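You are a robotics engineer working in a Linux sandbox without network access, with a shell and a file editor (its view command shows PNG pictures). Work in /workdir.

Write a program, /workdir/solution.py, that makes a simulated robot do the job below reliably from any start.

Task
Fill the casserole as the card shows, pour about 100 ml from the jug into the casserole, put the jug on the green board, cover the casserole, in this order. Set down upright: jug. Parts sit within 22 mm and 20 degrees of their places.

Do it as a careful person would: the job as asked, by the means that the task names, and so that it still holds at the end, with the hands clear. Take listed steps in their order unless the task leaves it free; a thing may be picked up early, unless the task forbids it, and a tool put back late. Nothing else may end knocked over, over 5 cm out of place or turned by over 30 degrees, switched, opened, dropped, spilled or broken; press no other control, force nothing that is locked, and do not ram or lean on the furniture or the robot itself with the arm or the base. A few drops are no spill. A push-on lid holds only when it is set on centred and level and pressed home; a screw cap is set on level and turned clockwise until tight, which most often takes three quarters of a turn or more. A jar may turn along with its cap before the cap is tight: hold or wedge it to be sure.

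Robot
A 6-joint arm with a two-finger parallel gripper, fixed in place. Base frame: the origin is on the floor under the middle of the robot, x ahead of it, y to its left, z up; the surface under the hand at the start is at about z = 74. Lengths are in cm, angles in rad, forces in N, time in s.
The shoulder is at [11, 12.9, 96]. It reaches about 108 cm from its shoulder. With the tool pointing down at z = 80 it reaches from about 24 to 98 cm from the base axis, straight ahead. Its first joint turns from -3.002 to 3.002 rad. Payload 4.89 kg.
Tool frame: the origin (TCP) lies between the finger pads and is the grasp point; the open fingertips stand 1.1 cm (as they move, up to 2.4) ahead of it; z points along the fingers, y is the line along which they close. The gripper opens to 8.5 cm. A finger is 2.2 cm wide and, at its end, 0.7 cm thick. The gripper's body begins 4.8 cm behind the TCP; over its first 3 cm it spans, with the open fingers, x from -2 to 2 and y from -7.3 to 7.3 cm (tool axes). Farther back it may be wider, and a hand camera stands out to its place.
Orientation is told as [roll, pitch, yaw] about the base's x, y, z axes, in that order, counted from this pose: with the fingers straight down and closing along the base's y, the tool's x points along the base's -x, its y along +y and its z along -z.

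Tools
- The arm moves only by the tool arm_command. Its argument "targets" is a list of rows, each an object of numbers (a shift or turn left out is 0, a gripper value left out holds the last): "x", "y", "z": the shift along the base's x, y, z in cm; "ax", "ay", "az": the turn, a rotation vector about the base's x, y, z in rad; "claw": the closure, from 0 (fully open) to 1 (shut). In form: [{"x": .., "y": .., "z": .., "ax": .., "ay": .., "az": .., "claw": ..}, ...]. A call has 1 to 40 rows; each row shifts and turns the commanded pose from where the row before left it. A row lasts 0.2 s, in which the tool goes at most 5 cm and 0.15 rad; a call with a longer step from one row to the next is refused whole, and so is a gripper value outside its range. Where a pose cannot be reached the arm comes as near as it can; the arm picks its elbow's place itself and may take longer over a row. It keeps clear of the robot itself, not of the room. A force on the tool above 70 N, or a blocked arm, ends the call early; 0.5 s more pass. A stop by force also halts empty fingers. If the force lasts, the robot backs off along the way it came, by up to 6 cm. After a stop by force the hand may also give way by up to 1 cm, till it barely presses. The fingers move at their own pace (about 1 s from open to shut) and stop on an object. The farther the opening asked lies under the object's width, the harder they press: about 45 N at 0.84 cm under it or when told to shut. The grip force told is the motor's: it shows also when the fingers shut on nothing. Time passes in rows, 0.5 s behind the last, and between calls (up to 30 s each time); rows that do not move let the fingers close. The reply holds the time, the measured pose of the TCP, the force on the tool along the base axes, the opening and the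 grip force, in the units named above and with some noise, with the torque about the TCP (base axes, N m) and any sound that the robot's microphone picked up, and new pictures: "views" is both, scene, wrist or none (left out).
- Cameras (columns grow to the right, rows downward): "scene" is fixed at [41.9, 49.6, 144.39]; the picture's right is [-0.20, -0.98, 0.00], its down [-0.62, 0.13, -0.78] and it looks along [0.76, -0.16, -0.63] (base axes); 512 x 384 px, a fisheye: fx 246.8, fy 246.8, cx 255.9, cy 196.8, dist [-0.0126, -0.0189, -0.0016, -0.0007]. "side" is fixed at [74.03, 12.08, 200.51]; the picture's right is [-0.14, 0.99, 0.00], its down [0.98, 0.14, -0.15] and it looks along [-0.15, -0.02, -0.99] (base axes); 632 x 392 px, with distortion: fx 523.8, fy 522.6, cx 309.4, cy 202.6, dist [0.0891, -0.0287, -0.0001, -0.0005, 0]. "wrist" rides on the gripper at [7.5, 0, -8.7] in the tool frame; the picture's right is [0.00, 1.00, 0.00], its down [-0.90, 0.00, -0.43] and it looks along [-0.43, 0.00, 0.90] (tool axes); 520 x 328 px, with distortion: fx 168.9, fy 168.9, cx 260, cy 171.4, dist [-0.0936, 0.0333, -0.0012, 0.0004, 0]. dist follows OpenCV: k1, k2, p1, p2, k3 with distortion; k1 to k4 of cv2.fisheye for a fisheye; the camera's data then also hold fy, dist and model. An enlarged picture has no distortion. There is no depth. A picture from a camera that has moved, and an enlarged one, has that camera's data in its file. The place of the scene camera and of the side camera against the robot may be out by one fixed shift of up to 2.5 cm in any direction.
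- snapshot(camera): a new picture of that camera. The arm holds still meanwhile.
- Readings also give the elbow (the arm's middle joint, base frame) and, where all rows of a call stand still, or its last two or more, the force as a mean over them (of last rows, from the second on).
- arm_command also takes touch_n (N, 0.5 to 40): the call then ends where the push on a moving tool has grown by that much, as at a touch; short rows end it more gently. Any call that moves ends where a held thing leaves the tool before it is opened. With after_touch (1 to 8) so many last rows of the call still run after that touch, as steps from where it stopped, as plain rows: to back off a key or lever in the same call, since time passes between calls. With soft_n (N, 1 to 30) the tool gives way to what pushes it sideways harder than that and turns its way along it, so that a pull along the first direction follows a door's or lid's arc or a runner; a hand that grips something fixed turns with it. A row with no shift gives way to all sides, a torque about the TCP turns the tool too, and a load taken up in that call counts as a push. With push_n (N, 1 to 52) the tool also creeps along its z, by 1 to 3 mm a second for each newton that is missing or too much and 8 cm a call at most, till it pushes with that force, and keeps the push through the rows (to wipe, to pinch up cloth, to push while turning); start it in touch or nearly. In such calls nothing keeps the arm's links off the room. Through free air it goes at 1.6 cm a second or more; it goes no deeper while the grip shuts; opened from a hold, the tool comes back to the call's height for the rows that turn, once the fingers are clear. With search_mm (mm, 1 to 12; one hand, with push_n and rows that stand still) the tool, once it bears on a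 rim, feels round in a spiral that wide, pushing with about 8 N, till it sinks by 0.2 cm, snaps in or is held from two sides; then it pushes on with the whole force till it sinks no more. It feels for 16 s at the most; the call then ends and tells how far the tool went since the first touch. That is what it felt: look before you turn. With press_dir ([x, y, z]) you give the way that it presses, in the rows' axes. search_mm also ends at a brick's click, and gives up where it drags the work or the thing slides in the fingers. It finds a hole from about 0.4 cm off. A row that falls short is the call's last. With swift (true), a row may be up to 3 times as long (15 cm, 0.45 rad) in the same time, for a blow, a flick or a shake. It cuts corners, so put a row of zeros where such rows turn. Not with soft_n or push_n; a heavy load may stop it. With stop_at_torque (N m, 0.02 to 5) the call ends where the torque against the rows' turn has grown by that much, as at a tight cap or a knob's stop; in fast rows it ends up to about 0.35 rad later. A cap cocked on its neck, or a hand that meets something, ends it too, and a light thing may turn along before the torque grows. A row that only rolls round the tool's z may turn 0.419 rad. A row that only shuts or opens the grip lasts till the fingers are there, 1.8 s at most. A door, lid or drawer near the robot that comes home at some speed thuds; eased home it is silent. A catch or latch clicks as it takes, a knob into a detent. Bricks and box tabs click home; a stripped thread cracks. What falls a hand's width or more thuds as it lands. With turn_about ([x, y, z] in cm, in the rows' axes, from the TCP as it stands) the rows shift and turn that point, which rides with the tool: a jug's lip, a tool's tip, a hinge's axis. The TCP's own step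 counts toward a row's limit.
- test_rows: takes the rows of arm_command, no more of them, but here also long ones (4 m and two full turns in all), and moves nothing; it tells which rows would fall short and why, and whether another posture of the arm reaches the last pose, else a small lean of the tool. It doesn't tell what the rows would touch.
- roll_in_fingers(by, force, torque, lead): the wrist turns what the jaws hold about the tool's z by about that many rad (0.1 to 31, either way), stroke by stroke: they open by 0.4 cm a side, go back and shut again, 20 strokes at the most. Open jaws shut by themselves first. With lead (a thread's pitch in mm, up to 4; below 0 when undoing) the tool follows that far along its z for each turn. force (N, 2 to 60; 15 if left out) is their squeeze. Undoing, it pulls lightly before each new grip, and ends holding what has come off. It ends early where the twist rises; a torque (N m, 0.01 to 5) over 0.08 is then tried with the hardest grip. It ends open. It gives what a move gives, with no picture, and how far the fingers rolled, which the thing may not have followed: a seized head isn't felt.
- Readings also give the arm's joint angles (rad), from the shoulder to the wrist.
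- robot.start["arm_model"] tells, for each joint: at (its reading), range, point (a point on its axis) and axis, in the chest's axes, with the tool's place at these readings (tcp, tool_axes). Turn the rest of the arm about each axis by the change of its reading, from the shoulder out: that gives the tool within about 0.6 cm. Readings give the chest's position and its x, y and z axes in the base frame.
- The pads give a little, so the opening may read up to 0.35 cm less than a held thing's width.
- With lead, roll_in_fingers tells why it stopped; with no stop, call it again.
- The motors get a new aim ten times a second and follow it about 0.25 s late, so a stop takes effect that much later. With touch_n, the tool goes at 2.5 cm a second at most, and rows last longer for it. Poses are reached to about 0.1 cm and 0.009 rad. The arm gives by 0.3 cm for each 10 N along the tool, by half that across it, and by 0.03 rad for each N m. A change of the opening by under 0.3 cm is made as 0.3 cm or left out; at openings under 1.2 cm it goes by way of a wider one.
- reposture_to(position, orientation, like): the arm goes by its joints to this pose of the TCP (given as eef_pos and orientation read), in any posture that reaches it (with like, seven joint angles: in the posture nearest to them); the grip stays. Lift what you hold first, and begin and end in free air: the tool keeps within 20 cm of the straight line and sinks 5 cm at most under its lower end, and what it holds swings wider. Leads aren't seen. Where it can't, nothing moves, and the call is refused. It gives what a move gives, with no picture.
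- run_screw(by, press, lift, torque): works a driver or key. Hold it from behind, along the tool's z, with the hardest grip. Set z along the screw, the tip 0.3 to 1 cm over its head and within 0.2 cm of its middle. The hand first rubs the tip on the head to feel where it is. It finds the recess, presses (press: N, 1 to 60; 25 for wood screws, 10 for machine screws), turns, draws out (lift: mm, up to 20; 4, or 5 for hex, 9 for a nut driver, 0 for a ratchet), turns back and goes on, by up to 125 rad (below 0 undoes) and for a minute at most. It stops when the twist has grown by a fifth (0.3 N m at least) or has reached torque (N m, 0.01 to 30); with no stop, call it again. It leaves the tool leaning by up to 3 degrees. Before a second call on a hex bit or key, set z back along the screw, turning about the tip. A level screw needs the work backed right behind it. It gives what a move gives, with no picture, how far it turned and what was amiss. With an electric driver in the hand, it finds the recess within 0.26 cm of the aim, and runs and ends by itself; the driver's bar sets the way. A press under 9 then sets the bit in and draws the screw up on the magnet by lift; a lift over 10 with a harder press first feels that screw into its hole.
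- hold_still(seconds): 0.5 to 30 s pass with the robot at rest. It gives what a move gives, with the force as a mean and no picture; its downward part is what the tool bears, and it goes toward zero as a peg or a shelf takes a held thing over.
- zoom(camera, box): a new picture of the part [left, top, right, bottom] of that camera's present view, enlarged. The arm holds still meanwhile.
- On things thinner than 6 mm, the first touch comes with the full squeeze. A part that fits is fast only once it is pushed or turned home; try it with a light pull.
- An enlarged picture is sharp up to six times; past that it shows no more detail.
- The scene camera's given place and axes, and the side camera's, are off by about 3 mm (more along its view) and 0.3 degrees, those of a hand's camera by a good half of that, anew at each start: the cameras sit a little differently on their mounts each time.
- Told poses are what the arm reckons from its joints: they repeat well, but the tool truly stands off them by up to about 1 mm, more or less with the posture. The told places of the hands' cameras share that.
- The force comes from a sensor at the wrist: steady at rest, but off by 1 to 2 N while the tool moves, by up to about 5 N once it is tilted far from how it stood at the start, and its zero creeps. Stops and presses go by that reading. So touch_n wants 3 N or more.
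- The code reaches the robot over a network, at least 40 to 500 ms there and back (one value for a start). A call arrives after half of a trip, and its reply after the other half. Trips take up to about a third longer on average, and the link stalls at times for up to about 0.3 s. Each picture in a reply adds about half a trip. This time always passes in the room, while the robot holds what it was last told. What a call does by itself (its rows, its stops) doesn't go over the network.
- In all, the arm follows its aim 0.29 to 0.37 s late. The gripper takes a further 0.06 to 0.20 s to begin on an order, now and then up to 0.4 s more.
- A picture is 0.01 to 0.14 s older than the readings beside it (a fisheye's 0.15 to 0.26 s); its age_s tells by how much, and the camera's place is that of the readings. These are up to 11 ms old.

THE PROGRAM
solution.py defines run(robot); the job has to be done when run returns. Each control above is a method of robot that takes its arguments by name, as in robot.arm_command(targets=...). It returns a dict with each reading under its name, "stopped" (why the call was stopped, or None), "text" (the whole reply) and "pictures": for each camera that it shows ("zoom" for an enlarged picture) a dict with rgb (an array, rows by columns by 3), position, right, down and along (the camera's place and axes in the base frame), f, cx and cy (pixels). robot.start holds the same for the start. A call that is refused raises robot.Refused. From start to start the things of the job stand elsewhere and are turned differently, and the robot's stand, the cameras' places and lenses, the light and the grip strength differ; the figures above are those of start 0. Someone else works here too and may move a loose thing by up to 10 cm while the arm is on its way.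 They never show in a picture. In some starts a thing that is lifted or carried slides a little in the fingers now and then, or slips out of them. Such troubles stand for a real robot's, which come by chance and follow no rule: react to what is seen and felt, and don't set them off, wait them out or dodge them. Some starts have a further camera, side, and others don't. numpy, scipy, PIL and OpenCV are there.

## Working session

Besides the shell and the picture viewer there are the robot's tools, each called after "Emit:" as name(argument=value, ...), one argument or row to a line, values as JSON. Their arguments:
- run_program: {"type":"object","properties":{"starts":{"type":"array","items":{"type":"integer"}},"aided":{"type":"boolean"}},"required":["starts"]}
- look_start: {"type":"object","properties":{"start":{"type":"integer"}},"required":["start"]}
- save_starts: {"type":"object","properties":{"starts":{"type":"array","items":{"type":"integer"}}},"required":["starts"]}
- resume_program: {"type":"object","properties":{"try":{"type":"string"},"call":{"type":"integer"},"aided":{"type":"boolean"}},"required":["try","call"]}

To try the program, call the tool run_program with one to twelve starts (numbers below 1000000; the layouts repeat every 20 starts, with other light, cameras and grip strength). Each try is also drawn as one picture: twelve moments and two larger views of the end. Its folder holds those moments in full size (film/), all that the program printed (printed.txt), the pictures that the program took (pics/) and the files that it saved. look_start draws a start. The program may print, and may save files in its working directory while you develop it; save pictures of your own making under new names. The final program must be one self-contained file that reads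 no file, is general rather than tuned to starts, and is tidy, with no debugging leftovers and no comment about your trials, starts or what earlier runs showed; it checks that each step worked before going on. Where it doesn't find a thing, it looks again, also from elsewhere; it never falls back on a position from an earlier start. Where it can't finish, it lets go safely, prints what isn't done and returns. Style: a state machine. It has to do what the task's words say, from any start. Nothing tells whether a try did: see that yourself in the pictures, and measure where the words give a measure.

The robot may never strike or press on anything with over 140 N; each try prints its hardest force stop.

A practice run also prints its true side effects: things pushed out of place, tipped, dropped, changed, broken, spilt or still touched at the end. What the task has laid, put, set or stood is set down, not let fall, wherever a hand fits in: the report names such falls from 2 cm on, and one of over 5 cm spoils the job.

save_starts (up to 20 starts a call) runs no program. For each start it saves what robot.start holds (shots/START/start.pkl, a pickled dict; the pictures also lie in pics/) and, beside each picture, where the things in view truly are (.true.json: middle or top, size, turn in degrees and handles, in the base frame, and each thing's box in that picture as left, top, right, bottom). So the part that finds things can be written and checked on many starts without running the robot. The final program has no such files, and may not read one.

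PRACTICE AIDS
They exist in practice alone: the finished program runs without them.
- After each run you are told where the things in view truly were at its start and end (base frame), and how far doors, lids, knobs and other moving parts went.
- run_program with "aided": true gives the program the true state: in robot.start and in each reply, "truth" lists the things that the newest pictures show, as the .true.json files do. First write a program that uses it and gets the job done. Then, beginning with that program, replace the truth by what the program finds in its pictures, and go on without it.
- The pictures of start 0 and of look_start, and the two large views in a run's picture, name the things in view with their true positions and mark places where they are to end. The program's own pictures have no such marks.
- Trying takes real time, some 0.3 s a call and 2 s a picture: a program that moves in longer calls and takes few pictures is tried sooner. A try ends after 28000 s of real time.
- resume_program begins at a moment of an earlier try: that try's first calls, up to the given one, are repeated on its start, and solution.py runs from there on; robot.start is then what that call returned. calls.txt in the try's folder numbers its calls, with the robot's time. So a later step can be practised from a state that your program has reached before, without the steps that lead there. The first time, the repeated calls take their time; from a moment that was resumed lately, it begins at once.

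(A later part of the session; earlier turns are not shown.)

```bash
cd /workdir && grep -v '  # \|STATE decide\|track_pot\|choose_piece' runs/036_start76/log.txt | awk '$1>378' | cut -c1-200 | head -60; echo ======; grep -v '  # \|STATE decide\|track_pot\|choose_piece' runs/036_start62/log.txt | awk '$1>1057' | cut -c1-170 | grep -v "look_into\|z74.5" | head -40
```

```text
 378.8 FORCED DROP [carrot chunk, [1.46, 1.46], [[0, 0.99], [1.40, 1], [2.65, 0.94], [2.80, 0.85]], 2, [-39, 17, 0.52, [0.22, 9]], 0.50, 0.40, False] [52.24 20.22 88.  ] y23 p17 r0
 378.8 DISTURBED the arm did not get there (forced)
 378.8 STATE recover
 381.3 STATE count_pieces
 384.4    pic 53 survey_board
 384.4      find_board -> [ 53.16 -16.95] z74.85 y53 q0.95
 384.4      find_pieces -> [potato half[ 44.76 -12.27] z74.85 y55 q0.97, carrot round[48.76 -6.95] z74.85 y0 q0.96, carrot round[ 64.08 -18.39] z74.85 y0 q0.95, potato half[ 49.88 -16.07] z74.85 y-34 
 394.0    pic 54 count_pieces
 394.0      find_pieces -> [carrot chunk[55.24 21.62] z74.05 y0 q0.91]
 396.8    pic 55 look_into_casserole
 396.8      find_pieces -> [beef joint[73.08 27.31] z74.58 y89 q0.75]
 396.8      find_pieces -> [beef joint[66.1  27.66] z74.58 y90 q0.85]
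 396.8      find_pieces -> [carrot chunk[77.01 32.14] z74.58 y0 q0.72]
 396.8      find_pieces -> [carrot chunk[73.74 35.29] z74.58 y0 q0.70]
 396.8      find_pieces -> [carrot round[69.39 36.87] z74.58 y0 q0.67]
 401.0    pic 56 look_into_casserole
 403.6    pic 57 look_into_casserole
 403.6      find_pieces -> [carrot round[69.3  36.73] z74.58 y0 q0.75, carrot round[73.9  35.54] z74.58 y0 q0.74, carrot round[77.14 32.14] z74.58 y0 q0.73]
 403.6 STATE examine_piece
 406.8    pic 58 examine_piece
 409.1    pic 59 examine_piece
 411.3    pic 60 examine_piece
 411.3      fit_tumbled -> carrot chunk[55.22 21.64] z74.05 y178 q0.91
 411.3 STATE take_piece
 415.3    pic 61 sight_piece
 415.3      find_pieces -> [carrot chunk[55.25 21.64] z74.05 y0 q0.94]
 426.1 STATE place_piece
 429.5    pic 62 casserole_in_place
 439.5 STATE check_piece
 439.5    pic 63 check_piece
 439.5      find_pieces -> [carrot chunk[64.71 35.18] z74.58 y0 q0.91]
 439.5 STATE search_piece
 443.5    pic 64 search_piece
 443.5      find_pieces -> [carrot round[ 64.11 -18.4 ] z74.85 y0 q0.94, carrot round[48.84 -6.87] z74.85 y0 q0.84]
 443.5 STATE examine_piece
 446.3    pic 65 examine_piece
 448.5    pic 66 examine_piece
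 450.8    pic 67 examine_piece
 450.8      fit_tumbled -> carrot round[ 64.2  -18.49] z74.85 y-70 q0.91
 450.8 STATE examine_piece
 455.0    pic 68 examine_piece
 457.3    pic 69 examine_piece
 459.5    pic 70 examine_piece
 459.5      fit_tumbled -> carrot round[48.91 -6.89] z74.85 y-148 q0.92
 459.5 STATE search_piece
 464.1    pic 71 look_into_casserole
 464.1      find_pieces -> [beef joint[73.07 27.26] z74.58 y89 q0.75]
 464.1      find_pieces -> [beef joint[66.08 27.67] z74.58 y90 q0.85]
 464.1      find_pieces -> [carrot chunk[76.93 32.06] z74.58 y0 q0.73]
 464.1      find_pieces -> [carrot chunk[73.74 35.29] z74.58 y0 q0.71]
 464.1      find_pieces -> [carrot round[69.39 36.82] z74.58 y0 q0.67]
 464.1      find_pieces -> [carrot round[64.62 35.8 ] z74.58 y0 q0.70]
 468.3    pic 72 look_into_casserole
 470.8    pic 73 look_into_casserole
 470.8      find_pieces -> [carrot round[64.61 35.55] z74.58 y0 q0.78, carrot chunk[73.78 35.3 ] z74.58 y0 q0.77, carrot round[69.33 36.72] z74.58 y0 q0.73, carrot chunk[77.22 32.15] z74.58 y0 q0.72]
 470.8 STATE search_piece
 474.4    pic 74 lookouts
 474.4      find_pieces -> [carrot round[48.73 -7.17] z74.85 y0 q0.93, carrot chunk[ 63.63 -18.17] z74.85 y0 q0.76]
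 474.4 STATE search_piece
 478.2    pic 75 lookouts
======
1057.5 FORCED DROP [shallot, [1.53, 1.53], [[0, 0.62], [0.30, 0.84], [0.80, 0.98], [1.40, 1], [2, 0.87], [2.50, 0.70], [3.20, 0.20]], 2, [26, 25, 0.28, [0.02, 9]], 0.50, 
1057.5 DISTURBED the arm did not get there (forced)
1057.5 STATE recover
1060.6 STATE count_pieces
1064.5    pic 109 survey_board
1064.5      find_board -> [ 34.83 -78.1 ] z74.84 y16 q0.95
1064.5      find_pieces -> [carrot round[ 26.28 -70.85] z74.84 y0 q0.99, carrot round[ 31.83 -89.5 ] z74.84 y0 q0.90, herb bundle[ 28.98 -80.1 ] z74.84 y12 q0.79]
1069.0    pic 110 count_pieces
1069.0      find_pieces -> []
1081.8 STATE search_piece
1085.8    pic 114 search_piece
1085.8      find_pieces -> []
1085.8 STATE search_piece
1100.5 STATE search_piece
1104.1    pic 118 lookouts
1104.1      find_pieces -> []
1104.1 STATE search_piece
1107.6    pic 119 lookouts
1107.6      find_pieces -> []
1107.6 STATE search_piece
1112.2    pic 120 lookouts
1112.2      find_pieces -> []
1112.2 STATE search_piece
1115.1    pic 121 lookouts
1115.1 STATE search_piece
1120.1    pic 122 search_piece
1120.1      find_pieces -> []
1120.1 STATE search_piece
1133.8 STATE search_piece
1137.3    pic 126 lookouts
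1137.3      find_pieces -> []
1137.3 STATE search_piece
1140.8    pic 127 lookouts
1140.8      find_pieces -> []
1140.8 STATE search_piece
1145.5    pic 128 lookouts
1145.5      find_pieces -> []
1145.5 STATE search_piece
1148.4    pic 129 lookouts
1148.4 STATE search_piece
```

```bash
cd /workdir && wc -l src/*.py && cat mk.sh && cat src/a_head.py
```

```text
  219 src/a_head.py
  523 src/b_vision.py
  243 src/c_motion.py
  218 src/d_plan.py
  697 src/e_job.py
 1900 total
#!/bin/bash
# mk.sh [final | extra dev file]
cd /workdir
if [ "$1" = final ]; then cat src/*.py > solution.py; else cat src/*.py dev/tail.py $1 > solution.py; fi
python -m py_compile solution.py && wc -l solution.py
"""Fill the casserole as the card shows, pour in 100 ml, put the jug on the board and put the lid on.

A state machine that works from the hand's camera, the wrist force and the grip width.
Lengths are in cm, angles in rad, volumes in ml.
"""
import copy
import itertools
from collections import Counter, namedtuple
from operator import itemgetter

import cv2
import numpy as np
from scipy.ndimage import gaussian_filter1d
from scipy.optimize import least_squares
from scipy.spatial.transform import Rotation

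# ---------------------------------------------------------------- the things and the recipe

TABLE_GUESS = 74.0
BOARD_SIZE, BOARD_TOP = (31.5, 25.0), 0.8
POT_FLOOR, POT_HEIGHT, POT_INNER, POT_OUTER, POT_HANDLE = 0.53, 8.5, 12.45, 13.0, 17.2
CARD_WIDTH, CARD_HEIGHT, CARD_LEAN = 42.0, 29.7, np.radians(30)
WALL_BEHIND_CARD, WORKSPACE, CLUTTER_HEIGHT = 15.5, 72.0, 12.0
LID_OUTER, LID_INNER, LID_RING, LID_SKIRT = 13.1, 12.0, 1.05, 0.6
KNOB_RADIUS, KNOB_UNDER, KNOB_TOP = 2.0, 4.5, 5.7
JUG_OUTER, JUG_BORE, JUG_FLOOR, JUG_HEIGHT, JUG_SPOUT, JUG_HANDLE = 2.75, 2.43, 0.5, 9.0, 3.5, 5.35
POUR_ML, MOST_TILT = 100.0, np.radians(92)
JUG_GRIP = 5.6
RELEASE, IN_PLACE = 0.6, 1.6

# A colour against the table's grey: hue and its spread (degrees), least chroma, range of chroma times brightness.
Colour = namedtuple('Colour', 'hue spread chroma vivid', defaults=((-1, 9),))
GREEN, WARM = Colour(-139, 17, .24), Colour(-58, 40, .13)
ORANGE = Colour(-39, 17, .52, (.22, 9))

# half: half length and width; profile: (height, scale) of its sections; square: their superellipse power;
# tips: the fingertips' height over its foot when it is taken; squeeze: how far under its width the grip is set.
Kind = namedtuple('Kind', 'name half profile square colour tips squeeze oriented')
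BEEF = Kind('beef joint', (5.0, 2.5), ((0, .9), (.9, 1), (2.8, 1), (3.8, .86)),
            3.6, Colour(-27, 21, .15, (.02, .4)), 1.2, .6, True)
CHUNK = Kind('carrot chunk', (1.46, 1.46), ((0, .99), (1.4, 1), (2.65, .94), (2.8, .85)),
             2, ORANGE, .5, .4, False)
POTATO = Kind('potato half', (1.92, 1.62), ((0, .96), (.7, 1), (1.3, .94), (1.85, .78), (2.25, .52), (2.5, .2)),
              2.25, Colour(-79, 9, .42, (.1, 9)), .25, .49, True)
SHALLOT = Kind('shallot', (1.53, 1.53), ((0, .62), (.3, .84), (.8, .98), (1.4, 1), (2, .87), (2.5, .7), (3.2, .2)),
               2, Colour(26, 25, .28, (.02, 9)), .5, .43, False)
ROUND = Kind('carrot round', (1.83, 1.83), ((0, .99), (.6, 1), (1.2, .98)),
             2, ORANGE, .25, .42, False)
HERB = Kind('herb bundle', (3.2, .85), ((0, .9), (.9, 1)),
            3, Colour(-99, 13, .25, (.02, 9)), .25, .35, True)
KINDS = (BEEF, CHUNK, POTATO, SHALLOT, ROUND, HERB)
TUMBLERS = (CHUNK, POTATO, SHALLOT, ROUND)

# A place in the casserole as the card's plan has it: x to the right handle, y towards the card.
Place = namedtuple('Place', 'kind x y rise yaw')


def ring(kind, degrees):
    angle = np.radians(degrees)
    return Place(kind, 8.9 * np.cos(angle), 8.9 * np.sin(angle), 0.0, angle)


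RECIPE = ([Place(BEEF, 0.0, y, 0.0, 0.0) for y in (3.3, -3.3)]
          + [ring(CHUNK, degrees) for degrees in (120, 150, 180, 210, 240)]
          + [ring(POTATO, degrees) for degrees in (60, 30, 0, -30, -60)]
          + [ring(SHALLOT, degrees) for degrees in (90, 270)]
          + [Place(ROUND, 2.2, 3.15, 3.8, 0.0), Place(ROUND, -2.3, -3.15, 3.8, np.radians(40)),
             Place(HERB, 1.9, -3.15, 3.8, np.radians(40))])

# A thing as it was seen: where it stands, the height of its foot, its turn and how well it was seen (0 to 1).
Spot = namedtuple('Spot', 'xy z yaw quality')
# A piece that has tipped over has its top tilted towards its yaw; the tilt is None until it has been examined.
Piece = namedtuple('Piece', 'kind xy z yaw quality tilt', defaults=(0.0,))
# The TCP's place and the hand's heading; with the fingers down, pitch tips them forward and roll to the left.
Pose = namedtuple('Pose', 'xyz yaw pitch roll', defaults=(0.0, 0.0))


class Unfinished(Exception):
    """A step cannot be completed."""


class Disturbed(Exception):
    """A step did not go as planned; the job takes stock and tries again."""


# ---------------------------------------------------------------- geometry

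UP = np.array([0.0, 0.0, 1.0])
FINGERS_DOWN = np.diag([-1.0, 1.0, -1.0])


def turn(vector):
    return Rotation.from_rotvec(vector).as_matrix()


def heading(angle):
    return np.array([np.cos(angle), np.sin(angle), 0.0])


def bearing(vector):
    return float(np.arctan2(vector[1], vector[0]))


def wrap(angle, period=2 * np.pi):
    return (angle + period / 2) % period - period / 2


def at(xy, z):
    return np.array([xy[0], xy[1], z], float)


def distance(a, b):
    return float(np.hypot(a[0] - b[0], a[1] - b[1]))


def tool_axes(pose):
    return Rotation.from_euler('ZXY', [pose.yaw, pose.roll, -pose.pitch]).as_matrix() @ FINGERS_DOWN


def shifted(pose, shift):
    return pose._replace(xyz=pose.xyz + shift)


def backed_off(pose, length):
    return shifted(pose, -length * tool_axes(pose)[:, 2])


def between(first, last, part):
    return Pose(*[a + (b - a) * part for a, b in zip(first, last)])


def circle(xy, z, radius, count=48):
    angle = np.linspace(0, 2 * np.pi, count, endpoint=False)
    return np.c_[xy[0] + radius * np.cos(angle), xy[1] + radius * np.sin(angle), np.full(count, z)]


def name_of(place):
    return f'the {place.kind.name} for place {RECIPE.index(place) + 1}'


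def height(kind):
    return kind.profile[-1][0]


def alike(*kinds):
    """The kinds that have the colour of one of these."""
    return [other for other in KINDS if any(other.colour == kind.colour for kind in kinds)]


def piece_points(kind, xy, z, yaw, size=1.0):
    """Points on the surface of a piece that stands upright."""
    unit = circle((0, 0), 0, 1, 32)[:, :2]
    section = np.sign(unit) * np.abs(unit) ** (2 / kind.square) * kind.half
    points = np.vstack([np.c_[section * scale, np.full(len(section), rise)] for rise, scale in kind.profile])
    return size * points @ turn(yaw * UP).T + at(xy, z)


def block_gap(points, xy, low, high, half, yaw=0.0, corner=None):
    """How far points lie outside an upright block with rounded corners; below zero within it."""
    corner = half[1] if corner is None else corner
    flat = np.abs((points[..., :2] - xy) @ turn(yaw * UP)[:2, :2]) - np.array(half) + corner
    aside = np.linalg.norm(np.maximum(flat, 0), axis=-1) + np.minimum(flat.max(-1), 0) - corner
    return corner_gap(aside, np.maximum(low - points[..., 2], points[..., 2] - high))


def corner_gap(aside, above):
    return np.hypot(np.maximum(aside, 0), np.maximum(above, 0)) + np.minimum(np.maximum(aside, above), 0)


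def piece_gap(piece, points):
    kind = piece.kind
    return block_gap(points, piece.xy, piece.z, piece.z + height(kind), kind.half, piece.yaw, min(kind.half[1], 1.9))


def board_gap(board, points):
    """How far points lie beside the board; below zero over it."""
    return block_gap(points, board.xy, -np.inf, np.inf, np.array(BOARD_SIZE) / 2, board.yaw, 0)


def card_corners(xy, z, yaw):
    """The card's corners, from the middle of its lower edge and the direction in which it is read."""
    across = heading(yaw + np.pi / 2) * CARD_WIDTH / 2
    rise = CARD_HEIGHT * (heading(yaw) * np.sin(CARD_LEAN) + UP * np.cos(CARD_LEAN))
    return at(xy, z) + np.array([across, -across, rise - across, rise + across])


def fingertip(width):
    """How far the fingertips stand ahead of the TCP; they swing forward as they close."""
    return 1.1 + 0.925 * (np.sqrt(5.715 ** 2 - (width / 2 - 0.49) ** 2) - 4.304)


def finger_balls(width):
    """One finger as balls (x, y, z, radius) in the tool frame."""
    half, tip = width / 2, fingertip(width)
    pad = [(x, half + .35, tip - back, .35) for x in (-.75, 0, .75) for back in (.35, 1.2, 2.2, 3.3)]
    links = [(0, half + .7, tip - 1.9, .55), (0, half + .9, tip - 3.4, .7), (0, 4.6 + .15 * width, -8.2, 1.1)]
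    for x in (-.7, .7):
        links += [(x, half + .9, tip - 4.6, .8), (x, half + 2.3, tip - 5.2, .8), (x, half + 2.5, tip - 7, .8)]
    return np.array(pad + links)


def hand_balls(width):
    """The whole hand with its camera and the wrist as balls in the tool frame."""
    finger = finger_balls(width)
    body = [(0, 0, -9.8, 3.8), (0, 0, -13, 4), (0, 0, -18, 4.6), (0, 0, -24, 5.5), (7.8, 0, -9.6, 2.5)]
    return np.vstack([finger, finger * [1, -1, 1, 1], body])


def jug_holds(tilt):
    """How much stays in the jug at a tilt."""
    across = np.linspace(-1, 1, 201)
    depths = np.maximum(JUG_HEIGHT - JUG_FLOOR - (across + 1) * JUG_BORE * np.tan(min(tilt, 1.57)), 0)
    return np.pi * JUG_BORE ** 2 * np.average(depths, weights=np.sqrt(1 - across ** 2))


def tilt_for(ml):
    """The tilt at which so much stays in the jug."""
    tilts = np.linspace(np.pi / 2, 0, 181)
    return MOST_TILT if ml < 1 else float(np.interp(ml, [jug_holds(tilt) for tilt in tilts], tilts))
```

```bash
cd /workdir && cat src/c_motion.py
```

```text
# ---------------------------------------------------------------- the arm

class Arm:
    """The robot's controls in terms of poses and openings, with the latest readings."""

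    def __init__(self, robot):
        self.robot = robot
        self.note(robot.start)
        self.opening = self.asked = self.width
        self.lens = robot.start['pictures']['wrist']
        self.mount = self.axes.T @ np.column_stack([self.lens['position'] - self.pose.xyz, self.lens['right'],
                                                    self.lens['down'], self.lens['along']])
        self.grey, self.trim = neutral_grey(self.lens['rgb']), np.zeros(3)
        model = robot.start['arm_model']
        points, axes = np.array(model['point']), np.array(model['axis'])
        self.link = abs((points[6] - points[5]) @ axes[5])
        centre = points[5] + axes[5] * ((points[6] - points[5]) @ axes[5])
        self.base = points[0] + robot.start['chest position']
        self.length = np.linalg.norm(model['tcp'] - centre)
        self.offset = (centre - points[0]) @ axes[1]
        self.stretch = sum(np.linalg.norm(np.cross(points[b] - points[a], axes[1])) for a, b in ((1, 3), (3, 4)))
        self.twist_limit = model['range'][6][1] - 0.08

    def note(self, reply):
        self.axes = Rotation.from_euler('xyz', reply['orientation']).as_matrix() @ FINGERS_DOWN
        yaw, roll, pitch = Rotation.from_matrix(self.axes @ FINGERS_DOWN).as_euler('ZXY')
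        wound = reply['joint angles'][0] - reply['joint angles'][-1]
        self.pose = Pose(np.array(reply['eef_pos'], float), wound + wrap(yaw - wound), -pitch, roll)
        self.width, self.squeeze = reply['grip_width'], reply['gripper_force']
        self.force = np.array(reply['ft_force'], float)
        return reply['stopped']

    def azimuth(self, xy):
        return bearing(at(xy, 0) - self.base)

    def wrist(self, pose):
        """The wrist's three corners at a pose, and whether the arm gets there with some room to spare."""
        axes = tool_axes(pose)
        centre = pose.xyz - self.length * axes[:, 2]
        radius = max(distance(centre, self.base), self.offset)
        slew = self.azimuth(centre) - np.arcsin(self.offset / radius)
        side = heading(slew + np.pi / 2)
        link = np.cross(axes[:, 2], side)
        bend = np.linalg.norm(link)
        corner = centre - self.link * link / max(bend, 1e-6)
        forearm = corner - self.offset * side
        twist = np.arctan2(-link @ axes[:, 1], -link @ axes[:, 0])
        twist = pose.yaw - slew + wrap(twist - pose.yaw + slew)
        reached = (15 < np.linalg.norm(forearm - self.base) < self.stretch - 0.7 and bend > 0.45
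                   and np.linalg.norm(forearm - self.base + 10 * UP) > 22 and abs(twist) < self.twist_limit)
        return np.array([centre, corner, forearm]), reached

    def reaches(self, *poses):
        return all(self.wrist(pose)[1] for pose in poses)

    def balls(self, pose, width, load=()):
        """The hand, the wrist and a load (balls in the tool frame) as balls in the room."""
        own = np.vstack([hand_balls(width), *load])
        return np.vstack([np.c_[own[:, :3] @ tool_axes(pose).T + pose.xyz, own[:, 3]],
                          np.c_[self.wrist(pose)[0], [6.0, 7.0, 7.5]]])

    def follow(self, poses, width=None, rest=1, **options):
        """Go through poses that lie a row apart. Tells why the arm stopped early, if it did."""
        rows, xyz, axes = [], self.pose.xyz, self.axes
        for pose in poses:
            step = np.r_[pose.xyz - xyz, Rotation.from_matrix(tool_axes(pose) @ axes.T).as_rotvec()]
            rows.append(dict(zip(('x', 'y', 'z', 'ax', 'ay', 'az'), map(float, step))))
            xyz, axes = pose.xyz, tool_axes(pose)
        if width is not None:
            rows[0].update(self.claw(width))
        rows += [{'x': 0.0}] * rest
        for first in range(0, len(rows), 40):
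            stopped = self.note(self.robot.arm_command(targets=rows[first:first + 40], **options))
            if stopped:
                return stopped
        return None

    def move(self, *poses, step=4.5, width=None, gently=False):
        """Go through free air along straight lines."""
        stopped = self.follow(path([self.pose, *poses], step, gently), width)
        if stopped or np.linalg.norm(self.pose.xyz - poses[-1].xyz) > 1.5:
            raise Disturbed(f'the arm did not get there ({stopped})')

    def feel(self, pose, step=0.2, force=3.0):
        """Go slowly towards a pose. Tells whether something was touched on the way."""
        return bool(self.follow(path([self.pose, pose], step), rest=0, touch_n=force))

    def claw(self, width):
        self.asked = float(np.clip(width, 0, self.opening))
        return {'claw': 1 - self.asked / self.opening}

    def grip(self, width):
        self.note(self.robot.arm_command(targets=[self.claw(width), {'x': 0.0}]))

    def press(self, force, **options):
        """Bear down on what is touched."""
        self.note(self.robot.arm_command(targets=[{'x': 0.0}] * 5, push_n=force, press_dir=[0, 0, -1], **options))

    def holds(self):
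        return self.squeeze > 2 and self.width > self.asked + 0.05

    def view(self, picture):
        picture = dict(picture, position=picture['position'] + self.axes @ self.trim)
        return View(picture, self.grey, self.pose.xyz, self.axes, self.width)

    def overview(self):
        return self.view(self.robot.snapshot(camera='wrist')['pictures']['wrist'])

    def look(self, points):
        """An enlarged view of the part of the room that the points span."""
        place, right, down, along = (self.axes @ self.mount).T
        camera = dict(self.lens, position=self.pose.xyz + place, right=right, down=down, along=along)
        spots, size = pixels(camera, points), np.array(self.lens['rgb'].shape[1::-1])
        low, high = np.clip(spots.min(0), 0, size), np.clip(spots.max(0), 0, size)
        if (high - low).min() < 10:
            return self.overview()
        half = np.maximum((high - low) / 2, size / 12)
        middle = np.clip((low + high) / 2, half, size - half)
        box = [float(edge) for edge in np.r_[middle - half, middle + half]]
        return self.view(self.robot.zoom(camera='wrist', box=box)['pictures']['zoom'])

    def overhead(self, xy, z, back=0.0, pitch=0.0, yaw=None):
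        """The pose with the camera at height z, a little back from a place and no farther out than the arm reaches."""
        outward = self.azimuth(xy)
        pose = Pose(at(xy, z), outward if yaw is None else yaw, pitch)
        pose = shifted(pose, -back * heading(pose.yaw) - tool_axes(pose) @ self.mount[:, 0])
        for _ in range(40):
            if self.reaches(pose) or distance(pose.xyz, self.base) < 50:
                break
            pose = shifted(pose, -heading(outward))
        return pose


def path(poses, step, gently=False):
    """Straight lines through poses, cut into rows; gently starts and ends each line slowly."""
    rows = []
    for first, last in zip(poses, poses[1:]):
        angle = np.linalg.norm([abs(last.yaw - first.yaw) + abs(last.roll - first.roll) / 2, last.pitch - first.pitch,
                                last.roll - first.roll])
        count = max(np.linalg.norm(last.xyz - first.xyz) / step, angle / min(0.135, 0.06 * step), 1e-3)
        count = int(np.ceil(1.6 * count + 2 * min(count, 1) if gently else count))
        parts = np.arange(1, count + 1) / count
        rows += [between(first, last, part) for part in ((1 - np.cos(np.pi * parts)) / 2 if gently else parts)]
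    return rows


# ---------------------------------------------------------------- the room

class Room:
    """Where the things were last seen, and how much room they leave."""

    def __init__(self):
        self.table = TABLE_GUESS
        self.pot = self.card = self.board = self.jug = self.lid = None
        self.loose, self.filled = [], []
        self.clutter = None

    def goal(self, place):
        """A place of the recipe as the piece that is to stand there."""
        xy = self.pot.xy + (turn(self.pot.yaw * UP) @ [place.x, place.y, 0])[:2]
        return Piece(place.kind, xy, self.table + POT_FLOOR + place.rise, self.pot.yaw + place.yaw, 1.0)

    def without(self, piece):
        """The room as it would be with a loose piece gone."""
        room = copy.copy(self)
        room.loose = [other for other in self.loose if other is not piece]
        return room

    def in_pot(self, xy):
        return distance(xy, self.pot.xy) < POT_INNER

    def astray(self, piece):
        """Whether it cannot be told how a loose piece lies: in the casserole, or where examining it has failed."""
        return piece.kind in TUMBLERS and (self.in_pot(piece.xy) or not piece.quality)

    def vacate_near(self, xy):
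        """Count the nearest piece on the casserole's floor as loose again. Tells whether there was one nearby."""
        near = [place for place in self.filled
                if place.kind in TUMBLERS and not place.rise and distance(self.goal(place).xy, xy) < 5.5]
        for place in sorted(near, key=lambda place: distance(self.goal(place).xy, xy))[:1]:
            self.filled.remove(place)
            self.loose.append(self.goal(place))
        return bool(near)

    def on_board(self, xy):
        return bool(self.board) and board_gap(self.board, at(xy, 0)) < 0

    def uncharted(self, xy):
        """Whether the hand would have to leave the workspace for a place, with no knowledge yet of what stands there."""
        return self.clutter is None and distance(xy, self.pot.xy) > WORKSPACE - 12 and not self.on_board(xy)

    def on_card(self, xy):
        ahead, aside, _ = at(xy - self.card.xy, 0) @ turn(self.card.yaw * UP)
        return ahead > 0 and abs(aside) < CARD_WIDTH / 2

    def free_spots(self, piece):
        """The roomiest places on the board for a piece, as (room, xy)."""
        board, spots = self.board, []
        reach = np.array(BOARD_SIZE) / 2 - piece.kind.half[0] - 1.5
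        for x, y in itertools.product(np.linspace(-reach[0], reach[0], 7), np.linspace(-reach[1], reach[1], 6)):
            xy = board.xy + (turn(board.yaw * UP) @ [x, y, 0])[:2]
            gaps = [piece_gap(other, at(xy, board.z + 0.5)) for other in self.loose if other is not piece]
            spots.append((min(gaps, default=99) - piece.kind.half[0], xy))
        return sorted(spots, key=lambda spot: 0.02 * np.hypot(*spot[1]) - min(spot[0], 6))[:14]

    def ground(self, kind, xy):
        """The height at which a piece would stand at a place."""
        if not self.in_pot(xy):
            return self.table + BOARD_TOP * self.on_board(xy)
        joints = [self.goal(place) for place in self.filled if place.kind is BEEF and kind is not BEEF]
        return self.table + POT_FLOOR + height(BEEF) * any(piece_gap(joint, at(xy, joint.z + 2)) < 0 for joint in joints)

    def gap(self, balls, without=None, pieces=True):
        """The least distance between balls and the things, leaving out the one that is being handled."""
        points, table, pot = balls[:, :3], self.table, self.pot
        gaps = [points[:, 2] - table + 1.0]
        if pot:
            radius, rise = np.linalg.norm(points[:, :2] - pot.xy, axis=1), points[:, 2] - table
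            rim = radius + np.clip(1 - rise / POT_HEIGHT, 0, 1)
            handles = block_gap(points, pot.xy, table + 6.4, table + 8, (POT_HANDLE, 4.4), pot.yaw or 0.0, 1)
            if self.in_pot(np.median(points, 0)):
                gaps.append(corner_gap(POT_INNER - rim, rise - POT_HEIGHT))
            else:
                gaps += [corner_gap(rim - POT_OUTER, rise - POT_HEIGHT), handles]
            if self.clutter is None:
                gaps.append(corner_gap(WORKSPACE - radius, rise - POT_HEIGHT))
        gaps += [block_gap(points, xy, table, table + CLUTTER_HEIGHT, (size, size)) for xy, size in self.clutter or ()]
        if self.card:
            ahead, aside, rise = ((points - at(self.card.xy, table)) @ turn(self.card.yaw * UP)).T
            face = rise * np.sin(CARD_LEAN) - ahead * np.cos(CARD_LEAN)
            gaps += [corner_gap(np.abs(aside) - CARD_WIDTH / 2, np.maximum(face, rise - CARD_HEIGHT)) - 0.7,
                     WALL_BEHIND_CARD - ahead]
        if self.jug and without is not self.jug:
            gaps.append(block_gap(points, self.jug.xy, table, self.jug.z + JUG_HEIGHT, (JUG_HANDLE, JUG_HANDLE)))
        if self.lid and without is not self.lid:
            gaps += [block_gap(points, self.lid.xy, self.lid.z, self.lid.z + top, (radius, radius))
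                     for radius, top in ((LID_OUTER, 1.5), (9, 3.0), (KNOB_RADIUS, KNOB_TOP))]
        if pieces:
            placed = [self.goal(place) for place in self.filled]
            gaps += [piece_gap(piece, points) for piece in self.loose + placed if piece is not without]
        return float((np.min(gaps, 0) - balls[:, 3]).min())
```

```bash
cd /workdir && cat src/d_plan.py
```

```text
# ---------------------------------------------------------------- planning grasps

LEANS = (0, 0.08, 0.14, 0.2, -0.1, 0.28, -0.2, 0.36, -0.3, 0.45, 0.55, 0.65)
LOWEST_PITCH, HIGHEST_PITCH, TOPPLE = np.radians([-60, 45, 46])
HEMMED_IN = 5.0

# How a piece is taken (the last part of the way, slant, goes along the fingers) and, unless it goes to its place in the
# casserole, where it is put and how far it is rolled there.
Move = namedtuple('Move', 'cost piece take gape slant put drag', defaults=(None, 0.0))


def cheapest(options):
    return min(filter(None, options), key=itemgetter(0), default=None)


def pinch(piece, yaw, pitch, roll):
    """The pose with the pads round a piece and the fingertips just over its foot."""
    axes, half = tool_axes(Pose(UP, yaw, pitch, roll)), piece.kind.half[1]
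    tip = fingertip(2 * half)
    lowest = min((axes @ [x, y, tip])[2] for x in (-1.1, 1.1) for y in (-half - 0.5, half + 0.5))
    tips = piece.kind.tips if abs(pitch) < 0.5 else min(piece.kind.tips, 0.25)
    return Pose(at(piece.xy - axes[:2, 2] * (tip - 0.8), piece.z + tips - lowest), yaw, pitch, roll)


def girth(piece, yaw):
    """How wide a piece is at most between fingers with a heading."""
    lengthwise = piece.tilt or abs(wrap(yaw - piece.yaw, np.pi)) > 0.5
    return 2 * piece.kind.half[0 if lengthwise else 1]


def hand_yaws(arm, xy, first, count):
    outward = arm.azimuth(xy)
    return outward + wrap(first + 2 * np.pi * np.arange(count) / count - outward)


def crowding(arm, room, pose, width, without=None, slant=0):
    """A cost for coming down on a pose with little room; infinite if it is out of reach or a large thing is in the way."""
    entry = backed_off(pose, slant)
    if not arm.reaches(pose, shifted(entry, 11 * UP)):
        return np.inf
    way = [backed_off(pose, back) for back in range(0, slant, 3)] + [shifted(entry, rise * UP) for rise in (0, 2, 5)]
    balls = np.vstack([arm.balls(each, width) for each in way])
    gap = room.gap(balls, without)
    if gap < -0.1 and room.gap(balls, without, pieces=False) < -0.1:
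        return np.inf
    return 4 * max(0.4 - gap, 0) + 0.3 * max(1 - gap, 0)


def plan_take(arm, room, piece, pose, failed, slant=0):
    """Taking a piece in a pose, with the fingers wide or narrow; None if out of reach. failed lists (xy, yaw) tried."""
    tried = sum(distance(xy, piece.xy) < 1.5 and abs(wrap(pose.yaw - yaw, np.pi)) < 0.4 for xy, yaw in failed)
    awkward = 0.15 * abs(pose.yaw - arm.azimuth(piece.xy)) + 3 * abs(pose.roll) + 2 * tried
    gapes = [(girth(piece, pose.yaw) + play, cost) for play, cost in ((1.8, 0), (0.9, 0.2))]
    move = cheapest(Move(awkward + cost + crowding(arm, room, pose, gape, piece, slant), piece, pose, gape, slant)
                    for gape, cost in gapes)
    return move if move.cost < np.inf else None


def plain_takes(arm, room, piece, failed, crosswise=False):
    """The ways to take a piece with the hand as upright as the reach allows, cheapest first."""
    outward, moves = arm.azimuth(piece.xy), []
    if piece.kind.oriented or piece.tilt:
        yaws = hand_yaws(arm, piece.xy, piece.yaw, 4 if crosswise and piece.kind in (POTATO, CHUNK) else 2)
    else:
        yaws = hand_yaws(arm, piece.xy, outward, 12)
    for yaw in yaws:
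        poses = (pinch(piece, yaw, lean * np.cos(outward - yaw), lean * np.sin(outward - yaw)) for lean in LEANS)
        reached = itertools.islice(filter(None, (plan_take(arm, room, piece, pose, failed) for pose in poses)), 3)
        moves.append(cheapest(move._replace(cost=move.cost + 2 * abs(move.take.pitch)) for move in reached))
    return sorted(filter(None, moves), key=itemgetter(0))


def stray_takes(arm, room, piece, failed):
    """The ways to take a piece out of the casserole, with the hand leaning away from the wall, cheapest first."""
    radial, moves = bearing(piece.xy - room.pot.xy), []
    for yaw, lean in itertools.product(hand_yaws(arm, piece.xy, radial, 12), (0, 0.15, 0.3)):
        pitch, roll = lean * np.cos(radial - yaw), lean * np.sin(radial - yaw)
        pose = shifted(pinch(piece, yaw, pitch, roll), -2 * pitch * heading(yaw))
        moves.append(plan_take(arm, room, piece, pose, failed))
    return sorted(filter(None, moves), key=itemgetter(0))


def slanted_takes(arm, room, piece, failed):
    """The ways to reach in from the side for a piece at the casserole's foot or under its handle, cheapest first."""
    inward, moves = bearing(room.pot.xy - piece.xy), []
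    for yaw, lean in itertools.product(hand_yaws(arm, piece.xy, inward, 12), (0.3, 0.55, 0.75, 0.95)):
        if abs(np.cos(inward - yaw)) > 0.3:
            pitch = min(lean * np.sign(np.cos(inward - yaw)), HIGHEST_PITCH)
            moves.append(plan_take(arm, room, piece, pinch(piece, yaw, pitch, 0.0), failed, slant=9))
    return sorted(filter(None, moves), key=lambda move: move.cost + abs(move.take.pitch))


def swing_takes(arm, room, piece, failed):
    """The ways to take a tipped piece so that pitching the hand sets it upright or nearly so, as (move, swing)."""
    tilts, options = [piece.tilt], []
    if piece.kind.colour is ORANGE:
        tilts.append(piece.tilt - np.pi)
    elif piece.tilt == np.pi:
        tilts.append(-np.pi)
    for tilt, (yaw, sense) in itertools.product(tilts, zip(hand_yaws(arm, piece.xy, piece.yaw, 2), (1, -1))):
        size, way = min(abs(tilt), HIGHEST_PITCH - LOWEST_PITCH), sense * np.sign(tilt)
        for low in {LOWEST_PITCH, HIGHEST_PITCH - size, np.clip(-0.6 * size, LOWEST_PITCH, HIGHEST_PITCH - size)}:
            move = plan_take(arm, room, piece, pinch(piece, yaw, low + size * (way < 0), 0.0), failed)
            if move and (abs(tilt) - size < 0.35 or piece.kind.colour is not ORANGE):
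                drag = -3.5 * way * (abs(tilt) - size > 0.6)
                options.append((move._replace(cost=move.cost + 0.3 * abs(low + 0.55 * size), drag=drag), way * size))
    return sorted(options, key=lambda option: option[0].cost)


def plan_place(arm, room, goal, take):
    """The cheapest pose for setting what was taken in a pose on its place in the casserole, as (cost, pose), or None."""
    first, count = (goal.yaw, 2) if goal.kind.oriented else (bearing(goal.xy - room.pot.xy), 12)
    options = []
    for yaw in hand_yaws(arm, goal.xy, first, count):
        put = pinch(goal, yaw, take.pitch, 0.0 if goal.kind is BEEF else take.roll)
        twist = abs(yaw - take.yaw) + abs(yaw - arm.azimuth(goal.xy))
        options.append((crowding(arm, room, put, 2 * goal.kind.half[1] + RELEASE) + 0.03 * twist, put))
    return cheapest(option for option in options if option[0] < np.inf)


def plan_direct(arm, room, piece, goal, failed):
    """The best way to take an upright piece straight to its place, or None."""
    plans = [(move, plan_place(arm, room, goal, move.take)) for move in plain_takes(arm, room, piece, failed)[:3]]
    best = cheapest((move.cost + put[0], move) for move, put in plans if put)


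def plan_aside(arm, room, move, swing=0.0):
    """A move completed by the best free place on the board, where a piece still tipped can be set upright; or None."""
    piece, take, options = move.piece, move.take, []
    for space, xy in room.free_spots(piece):
        for yaw in hand_yaws(arm, xy, take.yaw, 12):
            goal = piece._replace(xy=xy, z=room.board.z, yaw=piece.yaw + yaw - take.yaw)
            put = pinch(goal, yaw, take.pitch + swing, take.roll)
            end = shifted(put, move.drag * heading(yaw))
            cost = max(crowding(arm, room, pose, move.gape, piece) for pose in [put] + [end] * bool(move.drag))
            cost += 0.5 * max(2 - space, 0) + 0.05 * abs(yaw - take.yaw) + 9 * (not room.on_board(end.xyz[:2]))
            options.append((cost + 2 * (not swing and distance(xy, piece.xy) < 3), put, goal))
    options = sorted((option for option in options if option[0] < np.inf), key=itemgetter(0))
    if piece.tilt and not swing:
        rest = room.without(piece)
        options = [(cost + min([after.cost for after, _ in swing_takes(arm, rest, goal, ())], default=9), put)
                   for cost, put, goal in options[:120:2]]
    best = cheapest(options)
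    return best and move._replace(cost=move.cost + best[0], put=best[1])


def plan_topple(arm, room, move):
    """A move that sets a joint, which was taken on its side, down so aslant that it falls flat; or None."""
    return cheapest(plan_aside(arm, room, move._replace(take=move.take._replace(pitch=0.0, roll=roll)))
                    for roll in (TOPPLE, -TOPPLE))


def plan_rescue(arm, room, piece, failed):
    """The best move that brings a piece back to the board in whatever way it lies, or None."""
    if room.in_pot(piece.xy):
        moves = stray_takes(arm, room, piece, failed)
    else:
        moves = plain_takes(arm, room, piece, failed) or slanted_takes(arm, room, piece, failed)
    return cheapest(plan_aside(arm, room, move) for move in moves[:2])


def plan_detour(arm, room, piece, failed):
    """The best move that prepares a piece: setting it upright, or setting it or its nearest neighbour aside; or None."""
    if room.astray(piece):
        return plan_rescue(arm, room, piece, failed)
    swings = swing_takes(arm, room, piece, failed) if piece.tilt else []
    best = cheapest(plan_aside(arm, room, move, swing) for move, swing in swings[:3])
    neighbours = [other for other in room.loose if other is not piece and piece_gap(other, at(piece.xy, other.z)) < 5.5]
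    neighbours.sort(key=lambda other: piece_gap(other, at(piece.xy, other.z)))
    for extra, other in zip((1.0, 1.5, 1.7), [piece] + neighbours):
        for move in plain_takes(arm, room, other, failed, crosswise=True)[:1]:
            if not best or move.cost + extra < best.cost:
                best = cheapest([best, plan_aside(arm, room, move._replace(cost=move.cost + extra))])
    return best or plan_rescue(arm, room, piece, failed)


def plan_jug_grasp(arm, room, xy, z, yaws, pitches):
    """A slanted pose with the TCP on the jug's axis that can be entered along the fingers, or None."""
    options, outward = [], arm.azimuth(xy)
    for yaw, pitch in itertools.product(outward + wrap(np.array(yaws) - outward), pitches):
        pose = Pose(at(xy, z + JUG_GRIP), yaw, pitch)
        way = [pose, backed_off(pose, 4), backed_off(pose, 9), shifted(pose, 11 * UP)]
        if arm.reaches(*way):
            gap = min(room.gap(arm.balls(each, arm.opening), room.jug) for each in way)
            options.append((3 * max(2 - gap, 0) - pitch + 0.2 * abs(yaw - arm.pose.yaw), gap, pose))
    _, gap, pose = min(options, key=itemgetter(0), default=(0, 0, None))
    return pose if gap > 0.3 else None


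def pouring(room, upright, sag, tilt):
    """The pose with the jug tilted forward, its lip just over a free part of the casserole's floor.

    upright is the hand's pose with the jug upright, and sag how far the jug has slid down in the fingers.
    """
    lip = tool_axes(upright).T @ (JUG_OUTER * heading(upright.yaw) + (JUG_HEIGHT - JUG_GRIP - sag) * UP)
    pose = Pose(at(room.pot.xy, room.table + max(7.2 + JUG_HEIGHT * np.cos(tilt), POT_HEIGHT + 1)), upright.yaw,
                upright.pitch - tilt)
    return shifted(pose, 4.5 * heading(upright.yaw) - tool_axes(pose) @ lip)


def plan_pour(arm, room, upright, sag):
    """The hand's upright pose from which to pour, best along the gap between the joints; None if there is none."""
    options, outward = [], arm.azimuth(room.pot.xy)
    for off in np.radians(np.arange(0, 360, 10)):
        pose = upright._replace(yaw=outward + wrap(room.pot.yaw + off - outward))
        way = [pouring(room, pose, sag, tilt) for tilt in np.linspace(0, MOST_TILT, 7)]
        if arm.reaches(*way):
            gap = min(room.gap(arm.balls(each, arm.width), room.jug) for each in way)
            options.append((3 * max(1.5 - gap, 0) + abs(wrap(off, np.pi)) + 0.15 * abs(pose.yaw - upright.yaw), way[0]))
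    return min(options, key=itemgetter(0), default=(0, None))[1]


def knob_pose(lid, yaw, pitch):
    pose = Pose(at(lid.xy, lid.z + KNOB_UNDER + 0.6), yaw, pitch)
    return backed_off(pose, fingertip(2 * KNOB_RADIUS) - 1.1)
```

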